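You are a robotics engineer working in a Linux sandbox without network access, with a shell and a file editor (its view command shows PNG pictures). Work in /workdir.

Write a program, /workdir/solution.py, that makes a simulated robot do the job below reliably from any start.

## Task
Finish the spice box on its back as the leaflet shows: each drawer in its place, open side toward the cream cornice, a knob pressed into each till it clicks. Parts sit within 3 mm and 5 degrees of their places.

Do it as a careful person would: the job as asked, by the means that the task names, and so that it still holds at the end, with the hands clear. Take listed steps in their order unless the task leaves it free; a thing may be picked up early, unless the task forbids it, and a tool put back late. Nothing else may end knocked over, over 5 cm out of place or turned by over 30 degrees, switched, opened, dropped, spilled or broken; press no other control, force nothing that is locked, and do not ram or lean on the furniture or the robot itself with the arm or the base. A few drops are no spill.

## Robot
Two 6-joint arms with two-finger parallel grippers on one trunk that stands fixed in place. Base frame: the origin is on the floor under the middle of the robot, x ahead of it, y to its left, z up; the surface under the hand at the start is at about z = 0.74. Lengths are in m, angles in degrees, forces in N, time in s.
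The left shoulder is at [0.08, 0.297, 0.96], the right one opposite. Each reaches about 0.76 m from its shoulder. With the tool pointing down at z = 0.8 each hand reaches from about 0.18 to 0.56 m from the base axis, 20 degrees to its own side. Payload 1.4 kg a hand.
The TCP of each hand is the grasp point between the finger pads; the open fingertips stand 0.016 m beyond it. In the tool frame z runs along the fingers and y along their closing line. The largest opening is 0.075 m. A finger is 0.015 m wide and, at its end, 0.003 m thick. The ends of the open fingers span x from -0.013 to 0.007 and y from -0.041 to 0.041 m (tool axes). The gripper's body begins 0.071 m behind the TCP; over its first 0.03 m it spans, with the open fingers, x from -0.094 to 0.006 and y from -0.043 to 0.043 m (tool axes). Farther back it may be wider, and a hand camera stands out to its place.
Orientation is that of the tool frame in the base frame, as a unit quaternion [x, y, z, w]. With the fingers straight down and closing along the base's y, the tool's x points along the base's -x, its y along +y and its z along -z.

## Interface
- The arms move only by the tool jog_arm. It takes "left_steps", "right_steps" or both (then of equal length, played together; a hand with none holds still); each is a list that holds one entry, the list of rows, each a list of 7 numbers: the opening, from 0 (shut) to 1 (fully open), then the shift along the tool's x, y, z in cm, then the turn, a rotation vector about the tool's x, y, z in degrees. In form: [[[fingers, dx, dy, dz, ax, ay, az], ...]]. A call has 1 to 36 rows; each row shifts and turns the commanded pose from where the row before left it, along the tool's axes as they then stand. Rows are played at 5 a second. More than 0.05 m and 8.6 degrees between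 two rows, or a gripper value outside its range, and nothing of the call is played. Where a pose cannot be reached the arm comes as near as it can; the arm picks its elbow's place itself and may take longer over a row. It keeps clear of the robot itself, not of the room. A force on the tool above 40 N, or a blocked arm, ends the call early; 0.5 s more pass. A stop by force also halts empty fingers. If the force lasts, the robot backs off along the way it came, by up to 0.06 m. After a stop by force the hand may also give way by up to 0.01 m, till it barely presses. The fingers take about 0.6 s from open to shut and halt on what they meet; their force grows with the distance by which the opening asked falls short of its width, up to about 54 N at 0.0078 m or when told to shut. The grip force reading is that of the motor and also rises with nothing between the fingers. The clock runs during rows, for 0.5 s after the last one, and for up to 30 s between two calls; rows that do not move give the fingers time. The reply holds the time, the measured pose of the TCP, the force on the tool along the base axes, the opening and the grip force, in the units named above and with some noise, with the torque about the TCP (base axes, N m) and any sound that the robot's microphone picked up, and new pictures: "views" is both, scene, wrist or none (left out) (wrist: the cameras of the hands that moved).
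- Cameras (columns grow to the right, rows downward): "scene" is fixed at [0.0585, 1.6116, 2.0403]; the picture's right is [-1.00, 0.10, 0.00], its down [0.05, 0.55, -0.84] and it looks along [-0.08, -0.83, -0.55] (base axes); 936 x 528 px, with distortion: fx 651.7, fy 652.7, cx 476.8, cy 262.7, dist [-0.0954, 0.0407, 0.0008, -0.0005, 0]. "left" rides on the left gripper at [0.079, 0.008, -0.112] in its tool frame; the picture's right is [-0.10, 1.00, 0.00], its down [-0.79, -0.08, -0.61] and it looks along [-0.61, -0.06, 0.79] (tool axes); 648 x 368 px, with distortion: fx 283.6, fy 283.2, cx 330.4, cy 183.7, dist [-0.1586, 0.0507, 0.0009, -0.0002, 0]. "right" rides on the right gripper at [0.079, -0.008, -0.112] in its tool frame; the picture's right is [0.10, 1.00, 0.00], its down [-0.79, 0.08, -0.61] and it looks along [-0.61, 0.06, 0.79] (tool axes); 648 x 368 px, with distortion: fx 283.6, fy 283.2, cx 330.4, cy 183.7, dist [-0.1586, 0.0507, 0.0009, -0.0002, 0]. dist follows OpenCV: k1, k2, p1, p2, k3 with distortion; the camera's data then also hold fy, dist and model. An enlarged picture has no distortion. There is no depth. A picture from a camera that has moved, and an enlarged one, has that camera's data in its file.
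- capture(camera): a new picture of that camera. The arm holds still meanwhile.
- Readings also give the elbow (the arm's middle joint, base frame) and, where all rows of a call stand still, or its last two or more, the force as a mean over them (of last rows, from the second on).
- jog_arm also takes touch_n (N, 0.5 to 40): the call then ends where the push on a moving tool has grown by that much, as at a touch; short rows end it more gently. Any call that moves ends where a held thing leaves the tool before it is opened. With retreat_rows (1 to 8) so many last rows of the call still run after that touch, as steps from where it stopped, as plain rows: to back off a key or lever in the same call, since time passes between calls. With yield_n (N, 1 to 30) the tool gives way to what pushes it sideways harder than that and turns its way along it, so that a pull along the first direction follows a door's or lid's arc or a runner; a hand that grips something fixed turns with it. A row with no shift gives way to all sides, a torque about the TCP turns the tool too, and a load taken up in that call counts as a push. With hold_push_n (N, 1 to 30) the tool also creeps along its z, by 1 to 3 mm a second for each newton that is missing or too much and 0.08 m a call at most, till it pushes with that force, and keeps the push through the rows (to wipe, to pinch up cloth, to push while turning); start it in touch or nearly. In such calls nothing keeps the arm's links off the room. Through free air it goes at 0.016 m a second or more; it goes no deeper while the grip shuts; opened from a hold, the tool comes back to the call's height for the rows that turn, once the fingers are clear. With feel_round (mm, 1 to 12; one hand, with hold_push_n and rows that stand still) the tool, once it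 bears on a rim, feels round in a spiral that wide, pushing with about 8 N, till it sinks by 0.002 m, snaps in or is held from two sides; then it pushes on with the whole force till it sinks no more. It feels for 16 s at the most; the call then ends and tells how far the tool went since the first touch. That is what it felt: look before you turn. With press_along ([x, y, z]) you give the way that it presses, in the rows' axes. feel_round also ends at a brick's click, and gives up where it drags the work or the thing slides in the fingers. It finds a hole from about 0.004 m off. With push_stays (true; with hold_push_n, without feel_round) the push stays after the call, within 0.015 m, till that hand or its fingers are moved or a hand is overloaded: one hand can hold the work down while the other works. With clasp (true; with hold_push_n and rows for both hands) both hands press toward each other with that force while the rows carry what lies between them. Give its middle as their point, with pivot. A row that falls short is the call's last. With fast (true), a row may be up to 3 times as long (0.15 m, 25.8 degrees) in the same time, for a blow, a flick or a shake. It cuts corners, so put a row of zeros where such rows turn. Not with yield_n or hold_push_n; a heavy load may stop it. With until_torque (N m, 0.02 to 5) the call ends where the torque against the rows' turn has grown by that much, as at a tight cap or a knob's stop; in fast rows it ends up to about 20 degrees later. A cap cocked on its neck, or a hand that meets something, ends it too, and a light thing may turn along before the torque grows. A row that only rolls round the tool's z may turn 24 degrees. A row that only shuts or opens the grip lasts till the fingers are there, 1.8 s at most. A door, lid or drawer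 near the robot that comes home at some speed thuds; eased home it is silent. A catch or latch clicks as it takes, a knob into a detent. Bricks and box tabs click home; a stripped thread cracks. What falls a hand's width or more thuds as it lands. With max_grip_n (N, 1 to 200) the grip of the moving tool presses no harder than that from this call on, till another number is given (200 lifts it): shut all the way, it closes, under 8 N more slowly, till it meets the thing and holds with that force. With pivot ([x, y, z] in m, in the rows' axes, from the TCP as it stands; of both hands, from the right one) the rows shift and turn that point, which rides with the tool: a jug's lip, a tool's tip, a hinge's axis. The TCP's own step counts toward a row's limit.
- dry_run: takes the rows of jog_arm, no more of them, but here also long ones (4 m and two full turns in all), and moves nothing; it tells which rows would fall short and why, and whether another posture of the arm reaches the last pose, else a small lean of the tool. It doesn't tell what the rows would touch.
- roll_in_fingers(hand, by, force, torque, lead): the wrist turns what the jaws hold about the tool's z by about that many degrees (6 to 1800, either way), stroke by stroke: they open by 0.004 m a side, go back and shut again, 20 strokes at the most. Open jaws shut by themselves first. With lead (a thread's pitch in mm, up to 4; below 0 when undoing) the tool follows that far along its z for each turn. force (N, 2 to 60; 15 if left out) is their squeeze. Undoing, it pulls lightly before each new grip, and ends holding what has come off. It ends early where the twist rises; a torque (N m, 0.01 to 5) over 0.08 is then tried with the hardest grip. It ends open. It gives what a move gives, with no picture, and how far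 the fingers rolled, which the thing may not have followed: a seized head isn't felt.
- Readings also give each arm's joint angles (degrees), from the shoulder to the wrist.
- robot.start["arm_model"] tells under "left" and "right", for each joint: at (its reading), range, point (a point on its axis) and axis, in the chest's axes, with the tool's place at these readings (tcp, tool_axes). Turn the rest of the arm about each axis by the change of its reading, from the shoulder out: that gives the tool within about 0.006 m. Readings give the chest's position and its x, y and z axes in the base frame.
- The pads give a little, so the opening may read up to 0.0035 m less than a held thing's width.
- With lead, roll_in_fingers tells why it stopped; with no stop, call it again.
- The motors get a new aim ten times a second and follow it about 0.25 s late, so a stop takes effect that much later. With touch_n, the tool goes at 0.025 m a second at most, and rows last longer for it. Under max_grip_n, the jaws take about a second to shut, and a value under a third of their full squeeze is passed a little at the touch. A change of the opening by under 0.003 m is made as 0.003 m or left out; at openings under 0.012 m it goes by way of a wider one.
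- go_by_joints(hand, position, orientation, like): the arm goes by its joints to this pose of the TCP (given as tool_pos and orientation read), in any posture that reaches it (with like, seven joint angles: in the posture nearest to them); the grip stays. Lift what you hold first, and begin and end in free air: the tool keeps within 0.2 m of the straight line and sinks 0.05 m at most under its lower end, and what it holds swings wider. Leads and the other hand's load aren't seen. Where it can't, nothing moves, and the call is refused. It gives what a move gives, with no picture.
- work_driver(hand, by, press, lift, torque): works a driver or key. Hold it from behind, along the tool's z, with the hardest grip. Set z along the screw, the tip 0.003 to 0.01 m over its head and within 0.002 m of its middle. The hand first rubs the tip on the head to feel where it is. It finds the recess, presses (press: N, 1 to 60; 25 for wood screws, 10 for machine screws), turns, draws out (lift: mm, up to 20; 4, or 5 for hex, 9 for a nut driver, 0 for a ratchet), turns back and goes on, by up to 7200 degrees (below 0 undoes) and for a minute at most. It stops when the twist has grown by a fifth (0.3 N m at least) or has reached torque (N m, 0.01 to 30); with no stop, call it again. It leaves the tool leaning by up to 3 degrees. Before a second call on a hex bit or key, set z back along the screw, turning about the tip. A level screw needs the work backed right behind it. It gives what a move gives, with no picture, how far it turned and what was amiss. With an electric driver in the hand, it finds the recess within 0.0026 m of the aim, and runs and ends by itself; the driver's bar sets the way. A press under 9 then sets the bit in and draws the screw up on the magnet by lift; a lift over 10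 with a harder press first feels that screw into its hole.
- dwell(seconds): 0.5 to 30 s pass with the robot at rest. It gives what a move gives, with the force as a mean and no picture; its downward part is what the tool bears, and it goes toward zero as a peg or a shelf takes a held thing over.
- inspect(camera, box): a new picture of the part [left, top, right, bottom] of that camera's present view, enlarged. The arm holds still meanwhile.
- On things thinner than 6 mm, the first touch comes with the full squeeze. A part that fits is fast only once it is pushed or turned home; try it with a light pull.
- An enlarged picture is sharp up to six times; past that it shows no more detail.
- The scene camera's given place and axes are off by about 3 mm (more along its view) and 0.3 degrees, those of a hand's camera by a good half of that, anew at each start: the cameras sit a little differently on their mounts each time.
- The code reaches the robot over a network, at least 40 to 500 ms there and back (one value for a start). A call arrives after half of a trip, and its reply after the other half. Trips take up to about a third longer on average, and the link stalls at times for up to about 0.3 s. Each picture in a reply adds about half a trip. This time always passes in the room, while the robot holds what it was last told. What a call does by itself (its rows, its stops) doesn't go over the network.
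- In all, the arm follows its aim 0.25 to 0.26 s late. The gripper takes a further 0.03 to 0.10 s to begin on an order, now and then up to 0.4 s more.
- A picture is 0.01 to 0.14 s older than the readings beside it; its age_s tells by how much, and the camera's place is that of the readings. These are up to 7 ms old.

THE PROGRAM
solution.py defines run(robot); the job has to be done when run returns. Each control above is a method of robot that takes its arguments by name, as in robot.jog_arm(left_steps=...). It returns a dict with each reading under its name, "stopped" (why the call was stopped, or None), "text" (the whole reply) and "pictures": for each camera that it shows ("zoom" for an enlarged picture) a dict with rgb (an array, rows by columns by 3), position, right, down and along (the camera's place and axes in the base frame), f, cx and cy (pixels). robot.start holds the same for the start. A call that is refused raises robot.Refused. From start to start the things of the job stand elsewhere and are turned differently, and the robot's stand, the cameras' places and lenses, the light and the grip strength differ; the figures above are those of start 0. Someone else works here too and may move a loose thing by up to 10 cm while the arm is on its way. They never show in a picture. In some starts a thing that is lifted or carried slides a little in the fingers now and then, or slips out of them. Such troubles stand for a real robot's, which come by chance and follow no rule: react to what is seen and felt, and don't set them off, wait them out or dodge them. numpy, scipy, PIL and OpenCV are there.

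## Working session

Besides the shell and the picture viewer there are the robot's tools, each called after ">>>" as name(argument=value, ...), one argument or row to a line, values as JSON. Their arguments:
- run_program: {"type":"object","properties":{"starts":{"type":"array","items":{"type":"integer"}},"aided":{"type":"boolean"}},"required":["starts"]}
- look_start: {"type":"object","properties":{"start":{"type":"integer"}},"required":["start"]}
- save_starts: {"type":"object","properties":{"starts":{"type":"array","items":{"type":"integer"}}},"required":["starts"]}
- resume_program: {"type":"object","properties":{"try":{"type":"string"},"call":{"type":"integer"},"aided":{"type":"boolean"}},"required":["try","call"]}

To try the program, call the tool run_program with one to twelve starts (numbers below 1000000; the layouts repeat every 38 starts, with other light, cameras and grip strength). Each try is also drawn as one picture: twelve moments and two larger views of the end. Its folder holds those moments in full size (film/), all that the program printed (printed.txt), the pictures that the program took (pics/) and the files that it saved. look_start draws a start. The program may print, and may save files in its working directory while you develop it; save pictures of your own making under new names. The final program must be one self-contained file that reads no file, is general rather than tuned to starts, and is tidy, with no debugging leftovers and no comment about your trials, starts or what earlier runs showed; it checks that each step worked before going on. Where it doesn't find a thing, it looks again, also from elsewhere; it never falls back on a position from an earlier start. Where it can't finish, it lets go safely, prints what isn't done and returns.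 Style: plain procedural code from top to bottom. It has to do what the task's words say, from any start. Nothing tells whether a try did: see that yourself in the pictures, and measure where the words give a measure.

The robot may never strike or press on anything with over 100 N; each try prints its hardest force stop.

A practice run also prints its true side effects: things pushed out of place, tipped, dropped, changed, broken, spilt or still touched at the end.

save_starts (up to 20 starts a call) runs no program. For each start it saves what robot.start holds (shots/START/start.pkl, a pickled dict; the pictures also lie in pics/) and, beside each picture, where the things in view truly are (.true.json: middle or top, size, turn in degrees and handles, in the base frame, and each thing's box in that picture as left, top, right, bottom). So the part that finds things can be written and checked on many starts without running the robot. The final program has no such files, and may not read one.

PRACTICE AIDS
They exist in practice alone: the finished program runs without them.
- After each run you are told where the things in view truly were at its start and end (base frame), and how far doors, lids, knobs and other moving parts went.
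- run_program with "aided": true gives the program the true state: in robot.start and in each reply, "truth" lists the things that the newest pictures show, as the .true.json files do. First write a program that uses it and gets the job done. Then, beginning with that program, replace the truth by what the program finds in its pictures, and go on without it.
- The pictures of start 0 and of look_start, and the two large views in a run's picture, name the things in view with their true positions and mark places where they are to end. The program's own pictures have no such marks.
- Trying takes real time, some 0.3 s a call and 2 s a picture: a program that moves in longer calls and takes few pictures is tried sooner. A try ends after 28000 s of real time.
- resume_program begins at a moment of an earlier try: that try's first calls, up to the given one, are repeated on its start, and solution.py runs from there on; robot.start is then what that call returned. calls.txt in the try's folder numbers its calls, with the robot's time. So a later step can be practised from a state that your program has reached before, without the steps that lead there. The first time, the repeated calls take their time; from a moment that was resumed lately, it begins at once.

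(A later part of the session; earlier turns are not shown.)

```bash
cd /workdir; cat src/p3_things.py
```

```text
# ---------------------------------------------------------------- finding the drawers

def drawer_shape(wide):
    """A drawer in its own frame: the origin is the middle of its front, x points to its open side."""
    half = 32 if wide else 23
    plate = np.array([(-23, -half, -12), (23, half, 0)]) * MM
    body = np.array([(-22.9, 0.1 - half, -69.3), (22.9, half - 0.1, -12)]) * MM

    def wires(block):
        return [(a, b) for a, b in itertools.combinations(corners(block), 2) if (a != b).sum() == 1]

    outer = dotted(wires(plate) + [line for line in wires(body) if min(line[0][2], line[1][2]) < plate[0, 2]], 4 * MM)

    def outline(eye):
        shown = ~crossed(outer[:, :3], eye, plate) & ~crossed(outer[:, :3], eye, body)
        return np.vstack([outer[shown], HOLE[:len(HOLE) * int(unit(eye)[2] > 0.25)]])

    def front(eye):
        dots = outline(eye)
        return dots[dots[:, 2] > -13 * MM]

    block = np.array([(*plate[0, :2], -70 * MM), plate[1]])
    return SimpleNamespace(plate=plate, block=block, outline=outline, front=front, solids=[corners(block)],
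                           middle=block.mean(0), skin=lattice(*block, 0.024),
                           sides=turn("z", np.arange(0, 360, 180 if wide else 90) * DEG))


HOLE = circle((0, 0, -0.3 * MM), 4.7 * MM, 16)
NARROW, WIDE = drawer_shape(False), drawer_shape(True)
# The fronts' tints (red against green, green against blue), less that of the board.
TINTS = {"blue": (-0.32, -0.58), "teal": (-0.97, -0.36), "green": (-0.32, -0.04), "yellow": (0.05, 0.72),
         "purple": (0.28, -0.55), "orange": (0.26, -0.01), "cream": (-0.14, -0.13)}


def loose(turning, sliding):
    """The stiffness for a pose that is known to so many degrees and millimetres."""
    return np.diag(np.r_[np.broadcast_to(turning, 3) * DEG, np.broadcast_to(sliding, 3) * MM] ** -2.0)


def best_shots(shots, points, count):
    """The pictures that show some points best."""
    merit = [visible(shot, points).mean() ** 2 * shot.zoom ** 0.5 / length(points.mean(0) - shot.pose[:3, 3])
             for shot in shots]
    return [shots[k] for k in np.argsort(merit)[::-1][:count] if merit[k] > 0.5]


def plan_grid(z, area=AREA):
    x, y = np.meshgrid(*(np.arange(low, high, 2 * MM) for low, high in area.T), indexing="ij")
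    return np.dstack([x, y, np.full_like(x, z)]).astype(np.float32)


def plan_view(shot, grid):
    """A picture's pixels for a level grid, and the weight that each deserves."""
    spots, away = project(shot, grid), shot.pose[:3, 3] - grid
    clear = shot.free.copy()
    for solid in (corners(CARCASS), corners(CORNICE), corners(FEET), carried(trunk(shot.arm), corners(BEAM))):
        if grid[..., 2].min() < 0:
            paint(clear, shot, solid, 0)
    weight = sample(clear, spots, False) * np.clip(away[..., 2] / length(away) ** 2 / 3.5, 0, 1) ** 2
    return spots, weight.astype(np.float32)


def paint(mask, shot, points, value):
    """Fill the picture of a convex solid."""
    local = carried(inverse(shot.pose), np.linspace(points[:, None], points, 9).reshape(-1, 3))
    local = local[local[:, 2] > 0.4 * length(local)]
    if len(local) > 2:
        cv2.fillConvexPoly(mask, cv2.convexHull(np.clip(pixels(shot, local), -3000, 3000).astype(np.int32)), value)


def peaks(merit, count, apart):
    rows, columns = np.nonzero((merit == cv2.dilate(merit, np.ones((apart, apart)))) & (merit > 0))
    order = np.argsort(-merit[rows, columns])[:count]
    return zip(rows[order], columns[order])


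def drawer_guesses(shots, dropped):
    """Poses at which the pictures agree on a rectangle of a drawer's size, at the height of its upper side."""
    angles = np.arange(18) * 10 * DEG
    lying = shift((-35 * MM, 0, -23 * MM)) @ turn("y", -np.pi / 2)
    on_edge = shift((-35 * MM, 0, -32 * MM)) @ turn("y", -np.pi / 2) @ turn("z", np.pi / 2)
    standing = [(NARROW, 23, 23, np.eye(4)), (WIDE, 23, 32, np.eye(4))]
    flat, tall = [(NARROW, 35, 23, lying), (WIDE, 35, 32, lying)], [(WIDE, 35, 23, on_edge)]
    guesses = []
    levels = [(-6, standing), (-13, standing + tall), (-21, tall), (-30, flat), (-39, flat)]
    for z, kinds in levels + [(46, flat), (64, tall), (70, standing)] * dropped:
        grid = plan_grid(z * MM, AREA if z < 0 else CARCASS[:, :2] + [[-0.05], [0.05]])
        edges, total = np.zeros((18,) + grid.shape[:2], np.float32), 0.3
        for shot in shots:
            spots, weight = plan_view(shot, grid)
            dx, dy = np.gradient(cv2.GaussianBlur(sample(shot.tone, spots), (0, 0), 0.7), axis=(0, 1))
            xx, xy, yy = (dx * dx).sum(-1), (dx * dy).sum(-1), (dy * dy).sum(-1)
            strength = weight * np.minimum(np.sqrt(xx + yy), 0.03) / (xx + yy + 1e-9) ** 2
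            for k, (cos, sin) in enumerate(zip(np.cos(angles).tolist(), np.sin(angles).tolist())):
                edges[k] += strength * (cos * cos * xx + 2 * cos * sin * xy + sin * sin * yy) ** 2
            total = total + weight
        edges /= total
        for shape, a, b, seat in kinds:
            merits = []
            for k, angle in enumerate(angles):
                sides = []
                for quarter, (across, along) in enumerate(((a, b), (b, a))):
                    for sign in (1, -1):
                        line = carried(turn("z", angle + quarter * np.pi / 2),
                                       np.linspace((sign * across, -along, 0), (sign * across, along, 0), 40) / 2)
                        kernel = np.zeros((55, 55), np.float32)
                        np.add.at(kernel, tuple(np.round(line[:, :2] + 27).astype(int).T), 1 / 40)
                        sides.append(cv2.filter2D(edges[(k + 9 * quarter) % 18], -1, kernel))
                merits.append(np.sqrt(np.maximum(sides, 0)).mean(0) + np.sqrt(np.maximum(np.min(sides, 0), 0)))
            merit, best = np.max(merits, 0), np.argmax(merits, 0)
            for row, column in peaks(merit, 12, 11):
                place = shift(grid[row, column]) @ turn("z", angles[best[row, column]])
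                ends = (0, np.pi) if a == 35 else (0,)
                guesses.append((merit[row, column], shape, [place @ turn("z", end) @ seat for end in ends]))
    return sorted(guesses, key=lambda guess: -guess[0])


def tint(rgb):
    logs = np.log(np.asarray(rgb, np.float32) + 6)
    return logs[..., :2] - logs[..., 1:]


def board_tint(shots):
    """The board's tint in one camera's pictures."""
    points = lattice((-0.12, -0.38, BOARD), (0.12, 0.38, BOARD), 0.02)
    points = points[abs(points[:, 1]) > 0.17]
    return np.median(np.vstack([tint(sample(shot.rgb, project(shot, points)))[visible(shot, points)]
                                for shot in shots]), 0)


def plate_tint(shape, frame, shots):
    x, y, _ = shape.plate[1] - 4 * MM
    faces = [(UP, [(a, b, 0) for a in (-x, 0, x) for b in (-y, y)])]
    for sign in (1, -1):
        faces += [((sign, 0, 0), [(sign * (x + 4 * MM), b, -5 * MM) for b in (-y, 0, y)]),
                  ((0, sign, 0), [(a, sign * (y + 4 * MM), -5 * MM) for a in (-x, 0, x)])]
    tints = []
    for shot, (normal, points) in itertools.product(shots, faces):
        if unit(carried(inverse(frame), shot.pose[:3, 3]) - points[0]) @ normal > 0.45:
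            placed = carried(frame, np.array(points))
            tints += list(tint(sample(shot.rgb, project(shot, placed)))[visible(shot, placed)] - shot.arm.board_tint)
    return np.median(tints, 0) if tints else np.full(2, 9.0)


def middle(thing):
    return carried(thing.pose, thing.shape.middle)


def fit_drawer(shape, frame, shots, turning=10, sliding=6):
    match = fit(shape.front, frame, shots, loose(turning, sliding), (6, 4))
    return fit(shape.outline, match.pose, shots, loose(turning, sliding), (4, 3, 2, 2))


def find_drawers(job, shots):
    """Give a pose to each lost drawer that the pictures show."""
    offers = []
    for _, shape, frames in drawer_guesses(shots, job.surveyed)[:60]:
        for frame in frames:
            near = best_shots(shots, carried(frame, shape.solids[0]), 8)
            match = fit_drawer(shape, frame, near)
            seen = plate_tint(shape, match.pose, near)
            for drawer in job.drawers:
                unlike = length(seen - TINTS[drawer.name])
                if drawer.shape is shape and unlike < 0.35 and match.share > 0.38 and match.hits > 60:
                    offers.append((match.share - 0.5 * unlike, drawer, match.pose, seen))
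    for merit, drawer, frame, seen in sorted(offers, key=lambda offer: -offer[0]):
        place = carried(frame, drawer.shape.middle)
        if drawer.pose is None and all(other.pose is None or length(middle(other) - place) > 42 * MM
                                       for other in job.drawers):
            drawer.pose, drawer.votes = frame, np.zeros(len(drawer.shape.sides))
            log("  found", drawer.name, f"{merit:.2f}", place / MM, "tint", seen)  #dbg
    for drawer in job.drawers:
        if drawer.pose is not None and not drawer.votes.any():
            judge_sides(job, drawer, shots)


def side_points(drawer):
    """A grid over each side that may be the open one."""
    grids = []
    for side in drawer.shape.sides:
        half = drawer.shape.plate[1, 1] - 2 * MM
        y, z = np.meshgrid(np.linspace(-half, half, 20), np.linspace(-14 * MM, -65 * MM, 26))
        grids.append(carried(drawer.pose @ side, np.dstack([np.full_like(y, 22.5 * MM), y, z])))
    return np.array(grids)


def unblocked(job, points, eyes, but):
    """Which points neither the box nor another drawer hides from the eyes."""
    clear = in_the_open(job.arms[0], points, eyes) & ~crossed(points, eyes, CORNICE)
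    for other in job.drawers:
        if other is not but and other.pose is not None and not other.done:
            back = inverse(other.pose)
            clear &= ~crossed(carried(back, points), carried(back, eyes), other.shape.block + [[-2 * MM], [2 * MM]])
    return clear


def judge_sides(job, drawer, shots):
    """Vote on the open side: a wall shows only its grain, an opening shows shaded inner corners."""
    for k, grid in enumerate(side_points(drawer)):
        normal, points = (drawer.pose @ drawer.shape.sides[k])[:3, 0], grid.reshape(-1, 3)
        for shot in shots:
            away = shot.pose[:3, 3] - points.mean(0)
            quality = min(unit(away) @ normal / 0.45, 1) * min(0.2 * shot.zoom ** 0.5 / length(away), 1)
            if quality > 0.3 and (visible(shot, points) & unblocked(job, points, shot.pose[:3, 3], drawer)).all():
                shade = 2 * np.log(sample(shot.tone, project(shot, grid)).mean(-1) + 0.03)
                shade -= shade.mean(0)
                rough = abs(shade - shade.mean(1)[:, None]).mean()
                drawer.votes[k] += quality * np.clip(np.log(rough / 0.052), -0.8, 0.8)
    best = drawer.votes.argmax()
    drawer.pose, drawer.votes = drawer.pose @ drawer.shape.sides[best], np.roll(drawer.votes, -best)


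def side_known(drawer):
    facing_down = drawer.pose[2, 0] < -0.7
    return (drawer.votes[0] - drawer.votes[1:].max() > 0.9 and drawer.votes[0] > 0.45 and drawer.votes[1:].max() < 0.2
            or drawer.votes[1:].max() < -0.5 and (facing_down or drawer.votes[0] > 0))


# ---------------------------------------------------------------- finding the knobs and the leaflet

def knob_shape():
    """A knob in its own frame: the origin is the middle of its head, the peg points along -z."""
    profile = np.array([(7, 0), (6.1, 5.5), (4.6, 9.6), (2.9, 10.5), (-2.9, 10.5), (-4, 9.8), (-7.3, 5.7), (-10.2, 5.5),
                        (-14.4, 7.5), (-14.5, 4), (-23.1, 4), (-24.5, 2.7)]) * MM
    levels = np.arange(6.85, -24.5, -0.4) * MM
    radii = np.interp(-levels, -profile[:, 0], profile[:, 1])
    slopes = np.diff(profile[:, 1]) / np.diff(profile[:, 0])
    slopes = slopes[np.searchsorted(-profile[:, 0], -levels) - 1][1::2]
    rims = np.vstack([circle((0, 0, z), radius, int(4 * radius / MM) + 8) for z, radius in profile[1:]])

    def outline(eye):
        z, radius = levels[1::2], radii[1::2]
        cosine = (radius + slopes * (eye[2] - z)) / max(length(eye[:2]), 1e-6)
        dots = [rims]
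        for sign in (1, -1):
            angle = np.arctan2(eye[1], eye[0]) + sign * np.arccos(np.clip(cosine, -1, 1))
            outward = np.c_[np.cos(angle), np.sin(angle)]
            dots.append(np.c_[radius[:, None] * outward, z, unit(np.c_[slopes[:, None] * outward, 0 * z + 1])]
                        [abs(cosine) < 1])
        dots = np.vstack(dots)
        way = eye - dots[:, :3]
        start = (dots[:, :2] * way[:, :2]).sum(1, keepdims=True) / (way[:, :2] ** 2).sum(1, keepdims=True)
        steps = np.c_[(levels - dots[:, 2:3]) / np.where(abs(way[:, 2:]) < 1e-6, 1e-6, way[:, 2:]), -start]
        passed = dots[:, None, :3] + steps[..., None] * way[:, None]
        inside = np.interp(-passed[..., 2], -profile[:, 0], profile[:, 1], 0, 0) - length(passed[..., :2])
        return dots[inside.max(1) < 0.05 * MM]

    solids = [np.vstack([circle((0, 0, z), radius, 12)[:, :3] for z, radius in part])
              for part in (profile[[1, 2, 3, 4, 6]], profile[7:9], profile[9:])]
    return SimpleNamespace(outline=outline, solids=solids, skin=np.vstack(solids)[::2], middle=np.array([0, 0, -5 * MM]))


KNOB = knob_shape()


def redness(shot):
    """How much redder than the board each pixel is."""
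    return tint(shot.tone ** 2 * 255)[..., 0] - shot.arm.board_tint[0]


def in_red(shot):
    """The picture with edges only where a knob's colour ends."""
    red = cv2.GaussianBlur(np.clip(redness(shot), -0.05, 0.25), (0, 0), 0.5 * shot.grain)
    return SimpleNamespace(**{**vars(shot), "tone": np.dstack([0.4 * red] * 3)})


def over_block(points, block):
    return ((points[..., :2] > block[0, :2]) & (points[..., :2] < block[1, :2])).all(-1)


def floor_under(points):
    return np.where(over_block(points, CARCASS), 0, np.where(over_block(points, PLANK), BOARD, TABLE))


def lying_knob(place, heading, tilt=76 * DEG):
    """A knob on the board or the table, with its peg toward a heading."""
    place = np.array(place, float)
    place[..., 2] = floor_under(place) + 10.6 * MM
    return shift(place) @ turn("z", heading) @ turn("y", -tilt)


def slid(shape, frame, shot, reach, level=True):
    """A pose, moved by up to a reach to where a picture's edges suit it best."""
    centre, eye = carried(frame, shape.middle), shot.pose[:3, 3]
    scale = carried(inverse(shot.pose), centre)[2] / shot.focus[0]
    move = shot.pose[:3, :2] @ best_slide(shot, frame, shape.outline, min(reach / scale / shot.grain, 50))[0] * scale
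    ray = unit(centre + move - eye)
    return shift(move - ray * move[2] / ray[2] if level and ray[2] < -0.3 else move) @ frame


def fit_knob(frame, shots, keys, turning, sliding):
    """Fit a knob first by its colour's outline and then by all its edges."""
    match = fit(KNOB.outline, frame, keys, loose((turning, turning, 0.1), sliding), (6, 4, 3))
    return fit(KNOB.outline, match.pose, shots, loose((turning, turning, 0.1), 1.5), (2, 2))


def keyed(place, shots):
    """The pictures in which a knob at a place stands out best; the box is too much like it in colour."""
    return shots if place[2] > -20 * MM else [in_red(shot) for shot in shots]


def knob_at(place, shots, reach=0.0):
    """The best fit of a knob with its head near a place, turned any way."""
    keys = keyed(place, shots)
    starts = list(lying_knob([place] * 10, np.arange(10) * np.pi / 5))
    starts += [shift(-3.6 * MM * UP) @ lying_knob(place, 0, np.pi), shift(13.9 * MM * UP) @ lying_knob(place, 0, 0)]
    if reach and shots:
        starts += [slid(KNOB, start, keys[0], reach) for start in starts]
    matches = [fit(KNOB.outline, start, keys, loose((20, 20, 0.1), 3), (6, 4, 3)) for start in starts]
    matches.sort(key=lambda match: -match.share)
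    return max((fit_knob(match.pose, shots, keys, 10, 2) for match in matches[:4]), key=lambda match: match.share)


def red_spots(job, shots):
    """Places on the board and the table at which the pictures agree on a knob's colour."""
    grid = plan_grid(0)
    grid[..., 2] = np.minimum(floor_under(grid), BOARD) + 10 * MM
    merit, total = 0, 0.15
    for shot in shots:
        covered = SimpleNamespace(**{**vars(shot), "free": shot.free.copy()})
        for drawer in job.drawers:
            if drawer.pose is not None:
                paint(covered.free, shot, carried(drawer.pose, corners(drawer.shape.block + [[-MM], [MM]])), 0)
        spots, weight = plan_view(covered, grid)
        merit, total = merit + weight * np.clip(sample(redness(shot), spots), 0, 0.2), total + weight
    merit = cv2.GaussianBlur(merit / total, (0, 0), 2.5)
    return [(grid[peak].astype(float), merit[peak]) for peak in peaks(merit * (merit > 0.06), 16, 9)]


def odd_spots(job, shots):
    """Places on the filled box at which something covers part of a drawer's front."""
    spots = []
    for drawer in job.drawers:
        half = drawer.shape.plate[1, :2] - 2 * MM
        grid = plan_grid(0, np.array([-half, half]) + np.array(CELLS[drawer.name]) * MM)
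        views = [(sample(shot.rgb, project(shot, grid)), visible(shot, grid), shot.arm) for shot in shots]
        odd = [np.where(shown, length(tint(rgb) - arm.board_tint - TINTS[drawer.name]), np.nan)
               for rgb, shown, arm in views if shown.mean() > 0.6]
        if drawer.done and odd:
            odd = cv2.GaussianBlur(np.nan_to_num(np.fmin.reduce(odd)).astype(np.float32), (0, 0), 2)
            spots += [(grid[peak] + 10 * MM * UP, 0.1) for peak in peaks(odd * (odd > 0.18), 2, 7)]
    return spots


def is_new(job, frame):
    return all(knob.pose is None or length(middle(knob) - carried(frame, KNOB.middle)) > 15 * MM for knob in job.knobs)


def find_knobs(job, shots):
    """Give poses to lost knobs where the pictures plainly show one, and note the hunches that remain."""
    offers = []
    for place, merit in red_spots(job, shots) + odd_spots(job, shots):
        near = [shot for shot in shots if unblocked(job, place, shot.pose[:3, 3], None)]
        near = best_shots(near, place + lattice((-1, -1, 0), (1, 1, 0), 1) * 12 * MM, 5)
        match = knob_at(place, near, 16 * MM * (place[2] > 0))
        log("   spot", place / MM, f"{merit:.3f} {match.share:.2f} {match.hits}", match.pose[:3, 3] / MM, match.pose[:3, 2])  #dbg
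        likely = 3 * MM < match.pose[2, 3] - floor_under(place) < 28 * MM
        offers.append((match.share * likely, merit, match.pose if likely else lying_knob(place, 0)))
    job.hunches = []
    for share, _, frame in sorted(offers, key=lambda offer: -offer[0] - 3 * offer[1]):
        lost = [knob for knob in job.knobs if knob.pose is None]
        if lost and share > 0.58 and frame[2, 3] < -20 * MM and is_new(job, frame):
            lost[0].pose = frame
        else:
            job.hunches.append(frame)


def find_leaflet(job, shots):
    """Place the leaflet's lower edge by where its bright sheet ends."""
    rise = np.array([np.cos(63 * DEG), 0, np.sin(63 * DEG)])
    rim = np.array([(0, y) for y in np.linspace(-0.19, 0.19, 12)]
                   + [(s, y) for s in (0.02, 0.05, 0.08) for y in (-0.21, 0.21)])
    inward = np.where(rim[:, :1] == 0, rise, -np.sign(rim[:, 1:]) * (0, 1, 0)) * 7 * MM
    points = rim[:, :1] * rise + rim[:, 1:] * (0, 1, 0)
    places = lattice((0.14, -0.16, -0.2), (0.32, 0.16, 0.2), 0.008)
    frames = shift(np.c_[places[:, :2], np.full(len(places), TABLE)]) @ turn("z", places[:, 2] * 2)
    merit, total = 0, 5
    for shot in best_shots(shots, lattice((0.22, -0.15, TABLE), (0.22, 0.15, TABLE), 0.02), 8):
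        spots = [project(shot, carried(frames, points + sign * inward)).reshape(-1, 41 * len(points), 2)
                 for sign in (1, -1)]
        light, shown = shot.tone[..., 2].copy(), in_view(shot, spots[0]) & in_view(shot, spots[1])
        step = np.clip(sample(light, spots[0]) - sample(light, spots[1]), -0.08, 0.08)
        merit = merit + (step * shown).reshape(len(frames), -1).sum(1)
        total = total + shown.reshape(len(frames), -1).sum(1)
    if np.max(merit / total) > 0.03:
        job.leaflet = frames[(merit / total).argmax()]
    log("  leaflet", np.max(merit / total), untwist(job.leaflet) * 1000)  #dbg
```

```bash
cd /workdir; cat src/p4_plan.py src/p6_run.py src/dbg.py; cat build.py b.sh dev/ed.py
```

```text
# ---------------------------------------------------------------- choosing an arm, a grasp and a way

def pointing(heading, tilt, side=0.0):
    """A tool that points down, leaning by a tilt toward a heading; all in degrees."""
    return turn("z", np.multiply(heading, DEG)) @ turn("y", np.pi - np.multiply(tilt, DEG)) @ turn("x", side * DEG)


def is_lying(drawer):
    return bool(drawer.pose[2, 2] < 0.7)


def drawer_grasps(drawer):
    """Grasps on the front plate: the tool's pose in the drawer's frame, the width held, the opening and a cost."""
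    grasps = []
    tilts = (-52, -40, -28, -14, 0, 12, 24, 36, 48, 60) + (-120, -105, -90, -75, 75, 90, 105, 120) * is_lying(drawer)
    for heading, tilt in itertools.product((0, 90, 180, 270), tilts):
        width = 2 * drawer.shape.plate[1, int(heading % 180 == 0)]
        grasps.append(SimpleNamespace(pose=shift(-7 * MM * UP) @ pointing(heading, tilt) @ shift(-PAD), width=width,
                                      opening=min(width + 14 * MM, FULL_OPENING), square=True,
                                      cost=0.15 * (width > 50 * MM) + 0.25 * (min(abs(tilt), 60) / 50) ** 2))
    return grasps


def knob_grasps(job, frame):
    """Grasps on a lying knob's head. Only those square to its axis can put it into a hole."""
    level = inverse(frame) @ shift(frame[:3, 3]) @ turn("z", np.arctan2(-frame[1, 2], -frame[0, 2]))
    grasps = []
    for heading, tilt, roll, high in itertools.product((0, 180), range(-30, 52, 6), (0, -14, 14), (0, 2.5 * MM)):
        tool = turn("z", roll * DEG) @ level @ pointing(heading, tilt) @ shift(-PAD - high * UP)
        grasps += [SimpleNamespace(pose=tool, width=21 * MM, opening=opening * MM, square=True,
                                   cost=0.1 * (roll != 0) + 0.15 * (high > 0) + 0.15 * (opening < 30))
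                   for opening in (34, 27)]
    for heading, tilt, side, high in job.random.uniform((0, -20, -22, -1), (360, 50, 22, 3), (1200, 4)):
        across = abs(np.sin(heading * DEG))
        tool = level @ shift((7 * MM * across, 0, 0)) @ pointing(heading, tilt, side) @ shift(-PAD - high * MM * UP)
        grasps.append(SimpleNamespace(pose=tool, width=21 * MM, opening=(29 + 5 * round(3 * across)) * MM, square=False,
                                      cost=0.4 + 0.2 * across + abs(side) / 70 + max(high, 0) / 15))
    return grasps


def strain(job, arm, tools, opening, lift):
    """What it costs to work at each pose and to lift from it; infinite where that cannot be done."""
    joints, room = joints_for(arm, tools)
    room = np.minimum(room, joints_for(arm, shift(lift * UP) @ tools)[1] + 2 * DEG)
    able = np.nonzero((room > 2.5 * DEG) & (abs(joints[:, 0]) < 85 * DEG) & (joints[:, 1] > -45 * DEG))[0]
    tips, rest = hand_points(opening)
    able = able[headroom(job.heights[0], tools[able], tips) > 0.3 * MM]
    able = able[headroom(job.heights[1], tools[able], rest) > 2 * MM]
    cost = np.full(len(tools), np.inf)
    cost[able] = (0.3 * np.clip(1 - room[able] / (15 * DEG), 0, 1) ** 2
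                  + 0.2 * (headroom(job.heights[1], tools[able], tips) < 0)
                  + 0.3 * np.clip(1 - headroom(job.heights[2], tools[able], rest) / (12 * MM), 0, 1)
                  + 0.4 * np.clip(1 - joints[able, 2] / (65 * DEG), 0, 1)
                  + 0.05 * (joints[able, 4] ** 2 + 0.3 * joints[able, 5] ** 2))
    return cost


def strains(job, holds, frames, lift):
    """The strain of each hold (an arm and a grasp) on a thing at each of its poses."""
    table = np.empty((len(holds), len(frames)))
    for arm, opening in itertools.product(job.arms, {grasp.opening for _, grasp in holds}):
        rows = [k for k, hold in enumerate(holds) if hold[0] is arm and hold[1].opening == opening]
        if rows:
            tools = frames @ np.array([holds[k][1].pose for k in rows])[:, None]
            table[rows] = strain(job, arm, tools.reshape(-1, 4, 4), opening, lift).reshape(len(rows), -1)
    return table


def cell_pose(drawer):
    return shift(np.r_[CELLS[drawer.name], 0] * MM)


def goals_for(job, thing):
    """The poses at which the hand lets go of a thing for good, what each costs, and the drawer that it is about."""
    if thing.shape is not KNOB:
        return shift(np.array([16, 20, 25, 30])[:, None] * MM * UP) @ cell_pose(thing), [0, 0.05, 0.3, 0.6], [thing] * 4
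    spins = shift(KNOB_SEAT * UP) @ turn("z", np.arange(0, 360, 12) * DEG)
    bare = [drawer for drawer in job.drawers if drawer.done and drawer.knob is None for _ in spins]
    return (np.array([shift(drawer.pose[:3, 3]) @ spins[k % len(spins)] for k, drawer in enumerate(bare)]),
            [0.25 * (drawer.shape is WIDE) for drawer in bare], bare)


def resting_places(job, thing):
    """Poses on free spots of the board at which to set a thing down, and what each costs."""
    spots = lattice((-0.15, -0.36, BOARD), (0.1, 0.36, BOARD), 0.028)
    radius = 28 * MM if thing.shape is KNOB else 48 * MM if is_lying(thing) else length(thing.shape.plate[1]) + 2 * MM
    disc = np.vstack([circle(np.zeros(3), r, 20)[:, :3] for r in np.arange(radius, 0, -10 * MM)])
    spots = spots[headroom(job.heights[1], shift(spots), disc) > -MM]
    crowded = headroom(job.heights[2], shift(spots), disc * 1.3) < -MM
    order = np.argsort(crowded + job.random.uniform(0, 0.9, len(spots)) + 2 * abs(spots[:, 1]))[:45]
    spots, headings = np.repeat(spots[order], 15, 0), np.tile(np.arange(15) * 24 * DEG, len(order))
    if thing.shape is KNOB:
        frames = lying_knob(spots, headings)
    else:
        frames = shift(spots + 70 * MM * UP) @ turn("z", headings)
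    costs = 0.15 * np.repeat(crowded[order], 15)
    if thing.shape is KNOB or not is_lying(thing):
        return frames, costs
    up = np.round(thing.pose[2, :3])
    level = twist(np.r_[np.cross(up, UP) * np.pi / 2, 0, 0, 0]) @ shift(-thing.shape.middle)
    level = shift(-carried(level, thing.shape.solids[0])[:, 2].min() * UP) @ level
    return np.concatenate([frames, shift(spots) @ turn("z", headings) @ level]), np.r_[costs, costs]


def plan_move(job, thing):
    """The first move of the cheapest way to a thing's place: at once, or set down and grasped anew on the way."""
    if thing.shape is KNOB:
        if abs(thing.pose[2, 2]) > 0.85:
            return None
        thing.pose = thing.pose @ turn("z", np.arctan2(thing.pose[2, 1], thing.pose[2, 0]))
        grasps = knob_grasps(job, thing.pose)
        if not 0.1 < thing.pose[2, 2] < 0.4:
            grasps += [grasp for grasp in knob_grasps(job, lying_knob(np.zeros(3), 0)) if grasp.square]
    else:
        grasps = drawer_grasps(thing)
    map_room(job, without=thing)
    holds = list(itertools.product(job.arms, grasps))
    own = np.array([1 + grasp.cost for _, grasp in holds])
    goals, goal_costs, drawers = goals_for(job, thing)
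    taking = strains(job, holds, thing.pose[None], 40 * MM)[:, 0]
    for arm, tool in thing.failed:
        misses = untwist(inverse(tool) @ thing.pose @ np.array([grasp.pose for _, grasp in holds]))
        taking += 0.6 * np.array([a is arm for a, _ in holds]) * (length(misses[:, :3]) < 20 * DEG)
    giving = np.full((len(holds), len(goals)), np.inf)
    able = [k for k, (_, grasp) in enumerate(holds) if grasp.square
            and (thing.shape is not KNOB or grasp.pose[2, 2] < -0.1)]
    giving[able] = strains(job, [holds[k] for k in able], goals, (35 if thing.shape is KNOB else 72) * MM) + goal_costs
    if thing.shape is KNOB:
        giving += np.array([0.5 * np.clip(grasp.pose[2, 2] + 0.7, 0, 1) for _, grasp in holds])[:, None]
    best = (own + taking + giving.min(1)).argmin()
    cost, end = (own + taking + giving.min(1))[best], giving[best].argmin()
    move = SimpleNamespace(hold=holds[best], target=goals[end], drawer=drawers[end], cost=cost)
    if cost > 2.3:
        useful = np.union1d(*(np.argsort(costs)[:min(np.isfinite(costs).sum(), 70)]
                              for costs in (own + taking, own + giving.min(1))))
        useful = useful if thing.shape is KNOB else np.arange(len(holds))
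        places, place_costs = resting_places(job, thing)
        resting = strains(job, [holds[k] for k in useful], places, 50 * MM) + place_costs
        onward = giving.min(1)[useful]
        for _ in range(2):
            remaining = (resting + (own[useful] + onward)[:, None]).min(0, initial=np.inf)
            onward = np.minimum(onward, (resting + remaining).min(1, initial=np.inf))
        ways = resting + remaining + (own + taking)[useful, None]
        if ways.min(initial=np.inf) < cost:
            best, end = np.unravel_index(ways.argmin(), ways.shape)
            move = SimpleNamespace(hold=holds[useful[best]], target=places[end], drawer=None, cost=ways.min())
    map_room(job)
    return move if np.isfinite(move.cost) else None


def any_way(job, count):
    """Tools that lean by up to 60 degrees and are turned any way."""
    heading, lean, spin = job.random.uniform(0, (2 * np.pi, 1.1, 2 * np.pi), (count, 3)).T
    return turn("z", heading) @ turn("y", np.pi - lean ** 0.5) @ turn("z", spin)


def plan_nudge(job, thing):
    """An arm and the poses between which its shut fingers push a thing to where it is easier to grasp."""
    centre, tools, options = middle(thing), any_way(job, 2500), []
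    skin = carried(thing.pose, thing.shape.skin) - centre
    floor = centre[2] + skin[:, 2].min()
    height = 0.6 * (centre[2] - floor) + 7 * MM * (thing.shape is KNOB and thing.pose[2, 2] < -0.85)
    ways = circle(np.zeros(3), 1, 16)[:, :3]
    backs = centre * (1, 1, 0) + (floor + height) * UP + ways * ((skin @ ways.T).min(0)[:, None] - 9 * MM)
    starts = [[strain(job, arm, shift(back) @ tools @ shift(-FINGERTIP), 0, 30 * MM) for arm in job.arms]
              for back in backs]
    map_room(job, without=thing)
    for way, back, costs in zip(ways, backs, starts):
        path = centre + np.outer((15, 30, 45), way * MM)
        inward = abs(path[-1, :2]) < np.maximum(abs(centre[:2]), (0.18 if centre[0] < 0 else 0.12, 0.38)) + 2 * MM
        if not inward.all() or headroom(job.heights[0], shift(path), skin * (0.5, 0.5, 1)).min() < -4 * MM:
            continue
        ease = sum(np.isfinite(strain(job, arm, shift(path[-1]) @ tools[:800] @ shift(-PAD), opening, 30 * MM)).sum()
                   * share for arm in job.arms for opening, share in ((0, 0.2), (34 * MM, 1)))
        for arm, cost in zip(job.arms, costs):
            able = np.argsort(cost)[:min(np.isfinite(cost).sum(), 150)]
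            poses = shift(back + np.outer((0, 25, 50), way * MM))[:, None] @ tools[able] @ shift(-FINGERTIP)
            cost = cost[able] + sum(strain(job, arm, later, 0, 30 * MM) for later in poses[1:])
            cost += 0.5 * abs(tools[able, :3, 1] @ way) - np.log(1 + ease) + job.random.uniform(0, 0.4)
            options += [(cost.min(), arm, poses[::2, cost.argmin()])] if np.isfinite(cost).any() else []
    map_room(job)
    return min(options, key=lambda option: option[0])[1:] if options else None


def do_all(job, things):
    """Place some things, the farthest first; come back to those that fail."""
    for _ in range(3):
        left = [thing for thing in things if not thing.done]
        while left:
            left.sort(key=lambda thing: np.inf if thing.pose is None else -thing.pose[0, 3] * (thing.shape is KNOB))
            thing = left.pop(0)
            thing.done = place(job, thing)
            log("RESULT", thing.name, thing.done, DBG.t)  #dbg
            dump(job, f"d{DBG.calls}")  #dbg


def run(robot):
    robot = Counted(robot)  #dbg
    job = get_ready(robot)
    if job is None:
        print("Nothing is done: the spice box was not found.")
        return
    dump(job, "ready")  #dbg
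    job.shots = []  #dbg
    do_all(job, job.drawers)
    do_all(job, job.knobs[:sum(drawer.done for drawer in job.drawers)])
    park(job, job.active)
    for drawer in job.drawers:
        if not drawer.done or drawer.knob is None:
            print(f"Not done: the {drawer.name} drawer", "has no knob." if drawer.done else "is not in its place.")
    import resource; print(DBG.calls, DBG.t, resource.getrusage(0).ru_maxrss // 1000, "MB", round(time.process_time()), "s cpu")  #dbg
import pickle, os, time
np.set_printoptions(precision=2, suppress=True, linewidth=200)
DBG = SimpleNamespace(file=None, n=0, calls=0, truth={}, shots=[], t=0, trails=[], verbose=False)
def log(*a):
    if DBG.file is None: DBG.file = open('log.txt', 'w')
    print(f'[{DBG.calls}]', *a, file=DBG.file, flush=True)
def trace(job, arm, reply):
    DBG.t = reply['time']
    tail = [l for l in reply['text'].split('\n') if not l.startswith(('time', 'left_', 'right_', 'chest', 'left joints allow', 'right joints allow'))]
    if reply['stopped'] or any(tail): log('   !', arm.name, reply['stopped'], ' | '.join(tail)[:400])
class Counted:
    def __init__(s, r): s.r = r; s.Refused = r.Refused; s.start = r.start
    def __getattr__(s, k):
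        def f(**a):
            DBG.calls += 1
            out = getattr(s.r, k)(**a)
            if out.get('truth'): DBG.truth = out['truth']
            return out
        return f
def keep(job, shot):
    d = {k: v for k, v in vars(shot).items() if k not in ('arm', 'tone')}
    d.update(hand=shot.arm.name, truth=DBG.truth, call=DBG.calls, opening=shot.arm.opening)
    d['rgb'] = cv2.imencode('.png', d['rgb'])[1]; d['free'] = cv2.imencode('.png', d['free'])[1]
    shot.id = DBG.calls
    os.makedirs('s', exist_ok=True); pickle.dump(d, open(f's/{DBG.calls:04d}.pkl', 'wb'))
class Pk(pickle.Pickler):
    def persistent_id(s, o):
        for n in ('NARROW', 'WIDE', 'KNOB'):
            if o is globals().get(n): return n
        if isinstance(o, Counted): return 'robot'
        if isinstance(o, np.ndarray) and o.ndim == 3 and o.dtype == np.float32 and o.size > 500000: return 'tone'
class Un(pickle.Unpickler):
    def persistent_load(s, n): return globals().get(n) if n.isupper() else None
def dump(job, name):
    shots = job.shots
    if name != 'ready': job.shots = []
    with open(name + '.pkl', 'wb') as f: Pk(f).dump((job, DBG.calls))
    pickle.dump(DBG.trails, open('trails.pkl', 'wb'))
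    job.shots = shots; log('DUMP', name)
def undump(path):
    job, DBG.calls = Un(open(path, 'rb')).load()
    for s in job.shots: s.tone = cv2.GaussianBlur(np.sqrt(s.rgb.astype(np.float32) / 255), (0, 0), 0.7 * s.grain)
    return job
import sys,re
parts=sys.argv[1:]; final='final' in parts
src=''.join(open(f'/workdir/src/{p}.py').read() for p in ['p1_base']+([] if final else ['dbg'])+[p for p in parts if p!='final'])
if final: src=''.join(l for l in src.splitlines(True) if not l.rstrip().endswith('#dbg'))
open('/workdir/solution.py','w').write(src); compile(src,'solution.py','exec'); print(len(src.splitlines()),'lines')
cd /workdir; python3 build.py p2_vision p3_things p4_plan p5_work ${1:-t_run}
def sub(path, pairs):
    path='/workdir/src/'+path
    s=open(path).read()
    for a,b in pairs:
        assert s.count(a)==1, (path, a, s.count(a))
        s=s.replace(a,b)
    open(path,'w').write(s)
def func(path, name, text):
    """replace a top-level function"""
    import re
    path='/workdir/src/'+path
    s=open(path).read()
    a=s.index('\ndef '+name+'(')+1
    m=re.search(r'\n\n\n(?=\S)', s[a:])
    b=a+m.start() if m else len(s.rstrip())
    s=s[:a]+text.strip('\n')+s[b:] if text.strip() else s[:a]+s[b+3:]
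    open(path,'w').write(s)
```

```bash
cd /workdir; sed -n 1,300p src/p5_work.py
```

```text
# ---------------------------------------------------------------- looking for things

def table_points(centre=None, radius=1.0):
    """Points over the table and the box at which a loose thing may lie."""
    points = lattice((*AREA[0] + 0.02, BOARD + 0.01), (*AREA[1] - 0.03, BOARD + 0.01), 0.02)
    points = points[(abs(points[:, 0] - 0.01) > 0.1) | (abs(points[:, 1]) > 0.135)]
    points = np.vstack([points, lattice((-0.05, -0.1, 0.01), (0.05, 0.1, 0.01), 0.02)])
    return points if centre is None else points[length(points[:, :2] - centre[:2]) < radius]


def look_over(job, points):
    """Fresh pictures of some points, from both arms as need be."""
    job.shots, wanted = [], np.full(len(points), 2)
    arms = sorted(job.arms, key=lambda arm: length(points.mean(0) - arm.root[:3, 3]))
    for arm in arms:
        mine = (arm is arms[1]) | (length(points - arm.root[:3, 3]) < length(points - arms[1].root[:3, 3]) + 0.1)
        if (wanted[mine] > 0).mean() > 0.05 if mine.any() else False:
            use(job, arm)
            wanted[mine] = survey(job, arm, points[mine], wanted[mine])
    return job.shots


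def lose(job, thing, near=None):
    log("  LOST", thing.name)  #dbg
    thing.last_seen, thing.pose = middle(thing) if near is None else near, None
    map_room(job)


def surroundings(thing, margin):
    points = carried(thing.pose, np.vstack(thing.shape.solids))
    return corners(np.array([points.min(0) - margin, points.max(0) + margin]))


def fit_near(shape, frame, shot, level=True):
    """The better of a shape's fits in one picture: from a pose, and from where the edges draw that pose."""
    key = keyed(frame[:3, 3], [shot])[0] if shape is KNOB and level else shot
    matches = []
    for start in (frame, slid(shape, frame, key, 9 * MM, level)):
        if shape is KNOB:
            matches.append(fit_knob(start, [shot], [key], 6, (3, 3, 1.5) if level else 2))
        else:
            start = fit(shape.front, start, [shot], loose(5, 4), (12, 8)).pose
            matches.append(fit_drawer(shape, start, [shot], 3, 2))
    return matches[int(matches[1].share > matches[0].share + 0.05)]


def see_again(job, arm, thing, margin=10 * MM):
    """Measure a loose thing in an enlarged picture. Gives the picture, or None if the thing is not there."""
    shot = photograph(job, arm, surroundings(thing, margin))
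    match = fit_near(thing.shape, thing.pose, shot)
    if thing.shape is KNOB and match.share < 0.7:
        match = max(match, knob_at(thing.pose[:3, 3], [shot], margin + 6 * MM), key=lambda match: match.share)
    log("  see", thing.name, f"zoom {shot.zoom:.1f} hits {match.hits} share {match.share:.2f}", untwist(inverse(thing.pose) @ match.pose) / np.r_[[DEG] * 3, [MM] * 3], match.pose[:3, 3] / MM)  #dbg
    if match.share < (0.58 if thing.shape is KNOB else 0.45) or match.hits < 25:
        lose(job, thing)
        return None
    thing.pose = match.pose
    return shot


def look_closer(job, thing, margin):
    """Measure a loose thing from a place that shows it whole. Tells whether it is there."""
    points, options = surroundings(thing, 3 * MM), []
    points = points[points[:, 2] > middle(thing)[2]]
    for arm in job.arms:
        postures = viewpoints(job, arm, middle(thing), 0.16, 0.34)
        eyes = camera_at(arm, postures)[:, None, :3, 3]
        shown = (sighted_from(arm, postures, points) & unblocked(job, points, eyes, thing)).mean(1)
        gain = 3 * shown + unit(eyes[:, 0] - middle(thing))[:, 2] - 2 * length(eyes[:, 0] - middle(thing))
        options += [(gain.max() + 0.4 * (arm is job.active), arm, postures[gain.argmax()])] if len(gain) else []
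    if not options:
        lose(job, thing)
        return False
    _, arm, posture = max(options, key=lambda option: option[0])
    use(job, arm)
    travel(job, arm, posture)
    return see_again(job, arm, thing, margin) is not None


def search(job, thing):
    """Look for a lost thing: around where it was, then all over the table; follow up hunches on the way."""
    near = [] if thing.last_seen is None else [table_points(thing.last_seen, 0.15)]
    for points in [None] * (not near) + near + [table_points()]:
        if points is not None and len(points):
            job.surveyed = False
            map_room(job)
            shots = look_over(job, points)
            job.surveyed = True
            if shots:
                (find_knobs if thing.shape is KNOB else find_drawers)(job, shots)
        for hunch in job.hunches[:8 * (thing.shape is KNOB)]:
            if thing.pose is None and is_new(job, hunch):
                job.hunches, thing.pose = [other for other in job.hunches if other is not hunch], hunch
                map_room(job)
                if look_closer(job, thing, 14 * MM):
                    found, thing.pose = thing.pose, None
                    thing.pose = found if is_new(job, found) else None
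        map_room(job)
        if thing.pose is not None:
            return True
    thing.last_seen = None
    return False


def study_sides(job, drawer):
    """Look at a drawer from more sides till it is plain which one is open."""
    for _ in range(5):
        if side_known(drawer):
            return True
        grids, options = side_points(drawer)[:, ::12, ::9].reshape(len(drawer.votes), -1, 3), []
        normals = (drawer.pose @ drawer.shape.sides)[:, :3, 0]
        for arm in job.arms:
            postures = viewpoints(job, arm, middle(drawer), 0.15, 0.33, 20 * MM)
            cameras = camera_at(arm, postures)
            eyes, gain = cameras[:, None, :3, 3], 0
            for grid, normal, vote in zip(grids, normals, drawer.votes):
                shown = in_view(arm.lens, pixels(arm.lens, carried(inverse(cameras), grid)))
                facing = np.clip(unit(eyes[:, 0] - grid.mean(0)) @ normal / 0.55, 0, 1)
                gain = gain + (shown & unblocked(job, grid, eyes, drawer)).all(1) * facing ** 2 * min(np.exp(vote), 1)
            gain = gain * job.random.uniform(0.85, 1, len(gain)) * (1 if arm is job.active else 0.7)
            options += [(gain.max(), arm, postures[gain.argmax()])] if len(gain) else []
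        _, arm, posture = max(options, key=lambda option: option[0])
        use(job, arm)
        travel(job, arm, posture)
        shot = see_again(job, arm, drawer)
        if shot is None:
            return False
        judge_sides(job, drawer, [shot])
        log("  sides", drawer.name, drawer.votes)  #dbg
    return drawer.votes[0] - drawer.votes[1:].max() > 0.5


# ---------------------------------------------------------------- taking and setting down

def over(job, arm, tool, least, room=12 * MM):
    """A posture straight above a pose, high enough for the hand and its load to travel to."""
    tools = shift((least + np.arange(0, 90, 8) * MM)[:, None] * UP) @ tool
    joints, slack = joints_for(arm, tools)
    reachable = max(np.cumprod(slack > 0.5 * DEG).sum(), 1)
    free = headroom(job.heights[2], tools[:reachable], moving_points(arm)) > room
    return joints[free.argmax() if free.any() else reachable - 1]


def glide(job, arm, goal, pace=0.25, **options):
    """Move the tool along a straight line."""
    start = tool_now(arm)
    motion = untwist(inverse(start) @ goal)
    shares = np.linspace(0, 1, int(length(motion[3:]) / (20 * MM)) + 2)[1:]
    return follow(job, arm, joints_for(arm, start @ twist(shares[:, None] * motion))[0], pace, **options)


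def rise(job, arm, least):
    glide(job, arm, tool_at(arm, over(job, arm, tool_now(arm), least)))


def set_fingers(job, arm, opening, **options):
    play(job, arm, arm.joints, grip=opening / FULL_OPENING, still=3, **options)


def holds(arm, grasp):
    return -5 * MM < arm.opening - grasp.width < (3 * MM if grasp.square else 13 * MM)


def take(job, arm, thing, grasp):
    """Pick a thing up. Gives the hold: the thing, the grasp and the thing's seat in the tool's frame; or None."""
    arm.grip = 1.0
    travel(job, arm, over(job, arm, thing.pose @ grasp.pose, 35 * MM))
    planned = thing.pose
    if see_again(job, arm, thing) is None:
        return None
    if thing.shape is KNOB:
        thing.pose = spun_like(thing.pose, planned)
    change = untwist(inverse(planned) @ thing.pose)
    if length(change[3:]) > 5 * MM or length(change[:3]) > 8 * DEG:
        return None
    tool = thing.pose @ grasp.pose
    arm.grip = grasp.opening / FULL_OPENING
    above = shift(22 * MM * UP) @ tool
    arrived = (glide(job, arm, above) and settle(job, arm, above, PAD, 2 * MM, 2 * DEG, tries=4) is not None
               and glide(job, arm, shift(MM * UP) @ tool, 0.15) and settle(job, arm, tool, PAD, MM, 1.5 * DEG, tries=6))
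    if arrived:
        set_fingers(job, arm, 0)
    log("  take", arrived, arm.opening / MM, untwist(inverse(tool) @ tool_now(arm)) / np.r_[[DEG] * 3, [MM] * 3])  #dbg
    if not arrived or not holds(arm, grasp):
        thing.failed.append((arm, tool))
        set_fingers(job, arm, grasp.opening)
        rise(job, arm, 35 * MM)
        return None
    seat = inverse(tool_now(arm)) @ thing.pose
    seat[1, 3] *= not grasp.square
    arm.halted, arm.load, thing.pose = middle(thing), carried(seat, thing.shape.skin), None
    map_room(job)
    rise(job, arm, 35 * MM)
    return SimpleNamespace(thing=thing, grasp=grasp, seat=seat)


def spun_like(frame, other):
    """A knob's frame, spun about its axis to agree with another frame."""
    relative = inverse(frame) @ other
    return frame @ turn("z", np.arctan2(relative[1, 0] - relative[0, 1], relative[0, 0] + relative[1, 1]))


def let_go(job, arm, opening):
    set_fingers(job, arm, opening)
    arm.load = np.zeros((0, 3))


def see_held(job, arm, hold, also=()):
    """Measure anew how a thing sits in the fingers. Gives the picture, or None where that does not tell."""
    shape = hold.thing.shape
    points = carried(tool_now(arm) @ hold.seat, np.vstack(shape.solids))
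    shot = photograph(job, arm, np.vstack([corners(np.array([points.min(0), points.max(0)]) + [[-6 * MM], [6 * MM]]), *also]))
    matches = []
    for pivot in (0, 8, -8, 18, -18, 32, -32):
        start = shot.tool @ shift(PAD) @ turn("y", pivot * DEG) @ shift(-PAD) @ hold.seat
        match = fit_near(shape, start, shot, False)
        askew = untwist(inverse(shot.tool) @ match.pose @ inverse(hold.seat))
        matches.append((match.share - length(askew[[0, 2]]) * (shape is not KNOB) - 0.1 * abs(askew[1]), match))
        if matches[-1][0] > 0.68:
            break
    merit, match = max(matches, key=lambda match: match[0])
    log("  held", hold.thing.name, f"zoom {shot.zoom:.1f} hits {match.hits} share {match.share:.2f} of {len(matches)}", untwist(inverse(shot.tool @ hold.seat) @ match.pose) / np.r_[[DEG] * 3, [MM] * 3])  #dbg
    if merit < 0.45 or match.hits < 20:
        return None
    seat = inverse(shot.tool) @ match.pose
    hold.seat = spun_like(seat, hold.seat) if shape is KNOB else seat
    arm.load = carried(hold.seat, shape.skin)
    return shot


def set_down(job, arm, hold, target):
    """Stand or lay a held thing on the board."""
    thing, grasp = hold.thing, hold.grasp
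    travel(job, arm, over(job, arm, target @ inverse(hold.seat), 25 * MM))
    if holds(arm, grasp) and grasp.square:
        see_held(job, arm, hold)
    if not holds(arm, grasp):
        return False
    tool, centre = target @ inverse(hold.seat), hold.seat[:3, 3]
    tool = shift((BOARD - carried(tool, arm.load)[:, 2].min()) * UP) @ tool
    glide(job, arm, shift(5 * MM * UP) @ tool)
    settle(job, arm, shift(4 * MM * UP) @ tool, centre, 2.5 * MM, 1.5 * DEG, tries=3)
    dip(job, arm, centre, carried(tool, centre)[2] - MM)
    thing.pose = tool_now(arm) @ hold.seat
    let_go(job, arm, grasp.opening)
    map_room(job)
    rise(job, arm, 35 * MM)
    set_fingers(job, arm, FULL_OPENING)
    see_again(job, arm, thing, 20 * MM)
    return True


def put_away(job, arm, hold):
    """Empty the hand after a mishap: set down what it still holds, or note where it lost it."""
    rise(job, arm, 25 * MM)
    if arm.opening > 4 * MM:
        hold.grasp = SimpleNamespace(**{**vars(hold.grasp), "width": arm.opening})
        places, costs = resting_places(job, hold.thing)
        costs = costs + strain(job, arm, places @ inverse(hold.seat), hold.grasp.opening, 40 * MM)
        costs = np.minimum(costs, 50 - np.minimum(joints_for(arm, places @ inverse(hold.seat))[1], 0.2))
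        if set_down(job, arm, hold, places[costs.argmin()]):
            return
    let_go(job, arm, FULL_OPENING)
    lose(job, hold.thing, arm.halted)
    rise(job, arm, 70 * MM)


def nudge(job, thing):
    """Push a thing that no grasp can take. Tells whether a way to do so was found."""
    if not look_closer(job, thing, 14 * MM):
        return True
    push = plan_nudge(job, thing)
    if push is None:
        return False
    arm, (start, end) = push
    log("NUDGE", thing.name, arm.name, carried(start, FINGERTIP) / MM, carried(end, FINGERTIP) / MM, start[:3, 2])  #dbg
    use(job, arm)
    set_fingers(job, arm, 0)
    travel(job, arm, over(job, arm, start, 25 * MM))
    glide(job, arm, shift(2 * MM * UP) @ start)
    if settle(job, arm, start, FINGERTIP, 2 * MM, 3 * DEG, tries=4):
        glide(job, arm, end, 0.15)
        thing.pose = shift(0.8 * (end - start)[:3, 3]) @ thing.pose
    rise(job, arm, 35 * MM)
    set_fingers(job, arm, FULL_OPENING)
    map_room(job)
    look_closer(job, thing, 25 * MM)
    return True


def shoulder_step(arm, joints, tip, height):
    """The posture in which the shoulder alone has brought a point of the tool to a height."""
    step = np.eye(6)[1]
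    now, then = carried(tool_at(arm, np.array([joints, joints + step * DEG])), tip)[:, 2]
    return joints + step * DEG * (height - now) / (then - now)


def dip(job, arm, tip, height):
```

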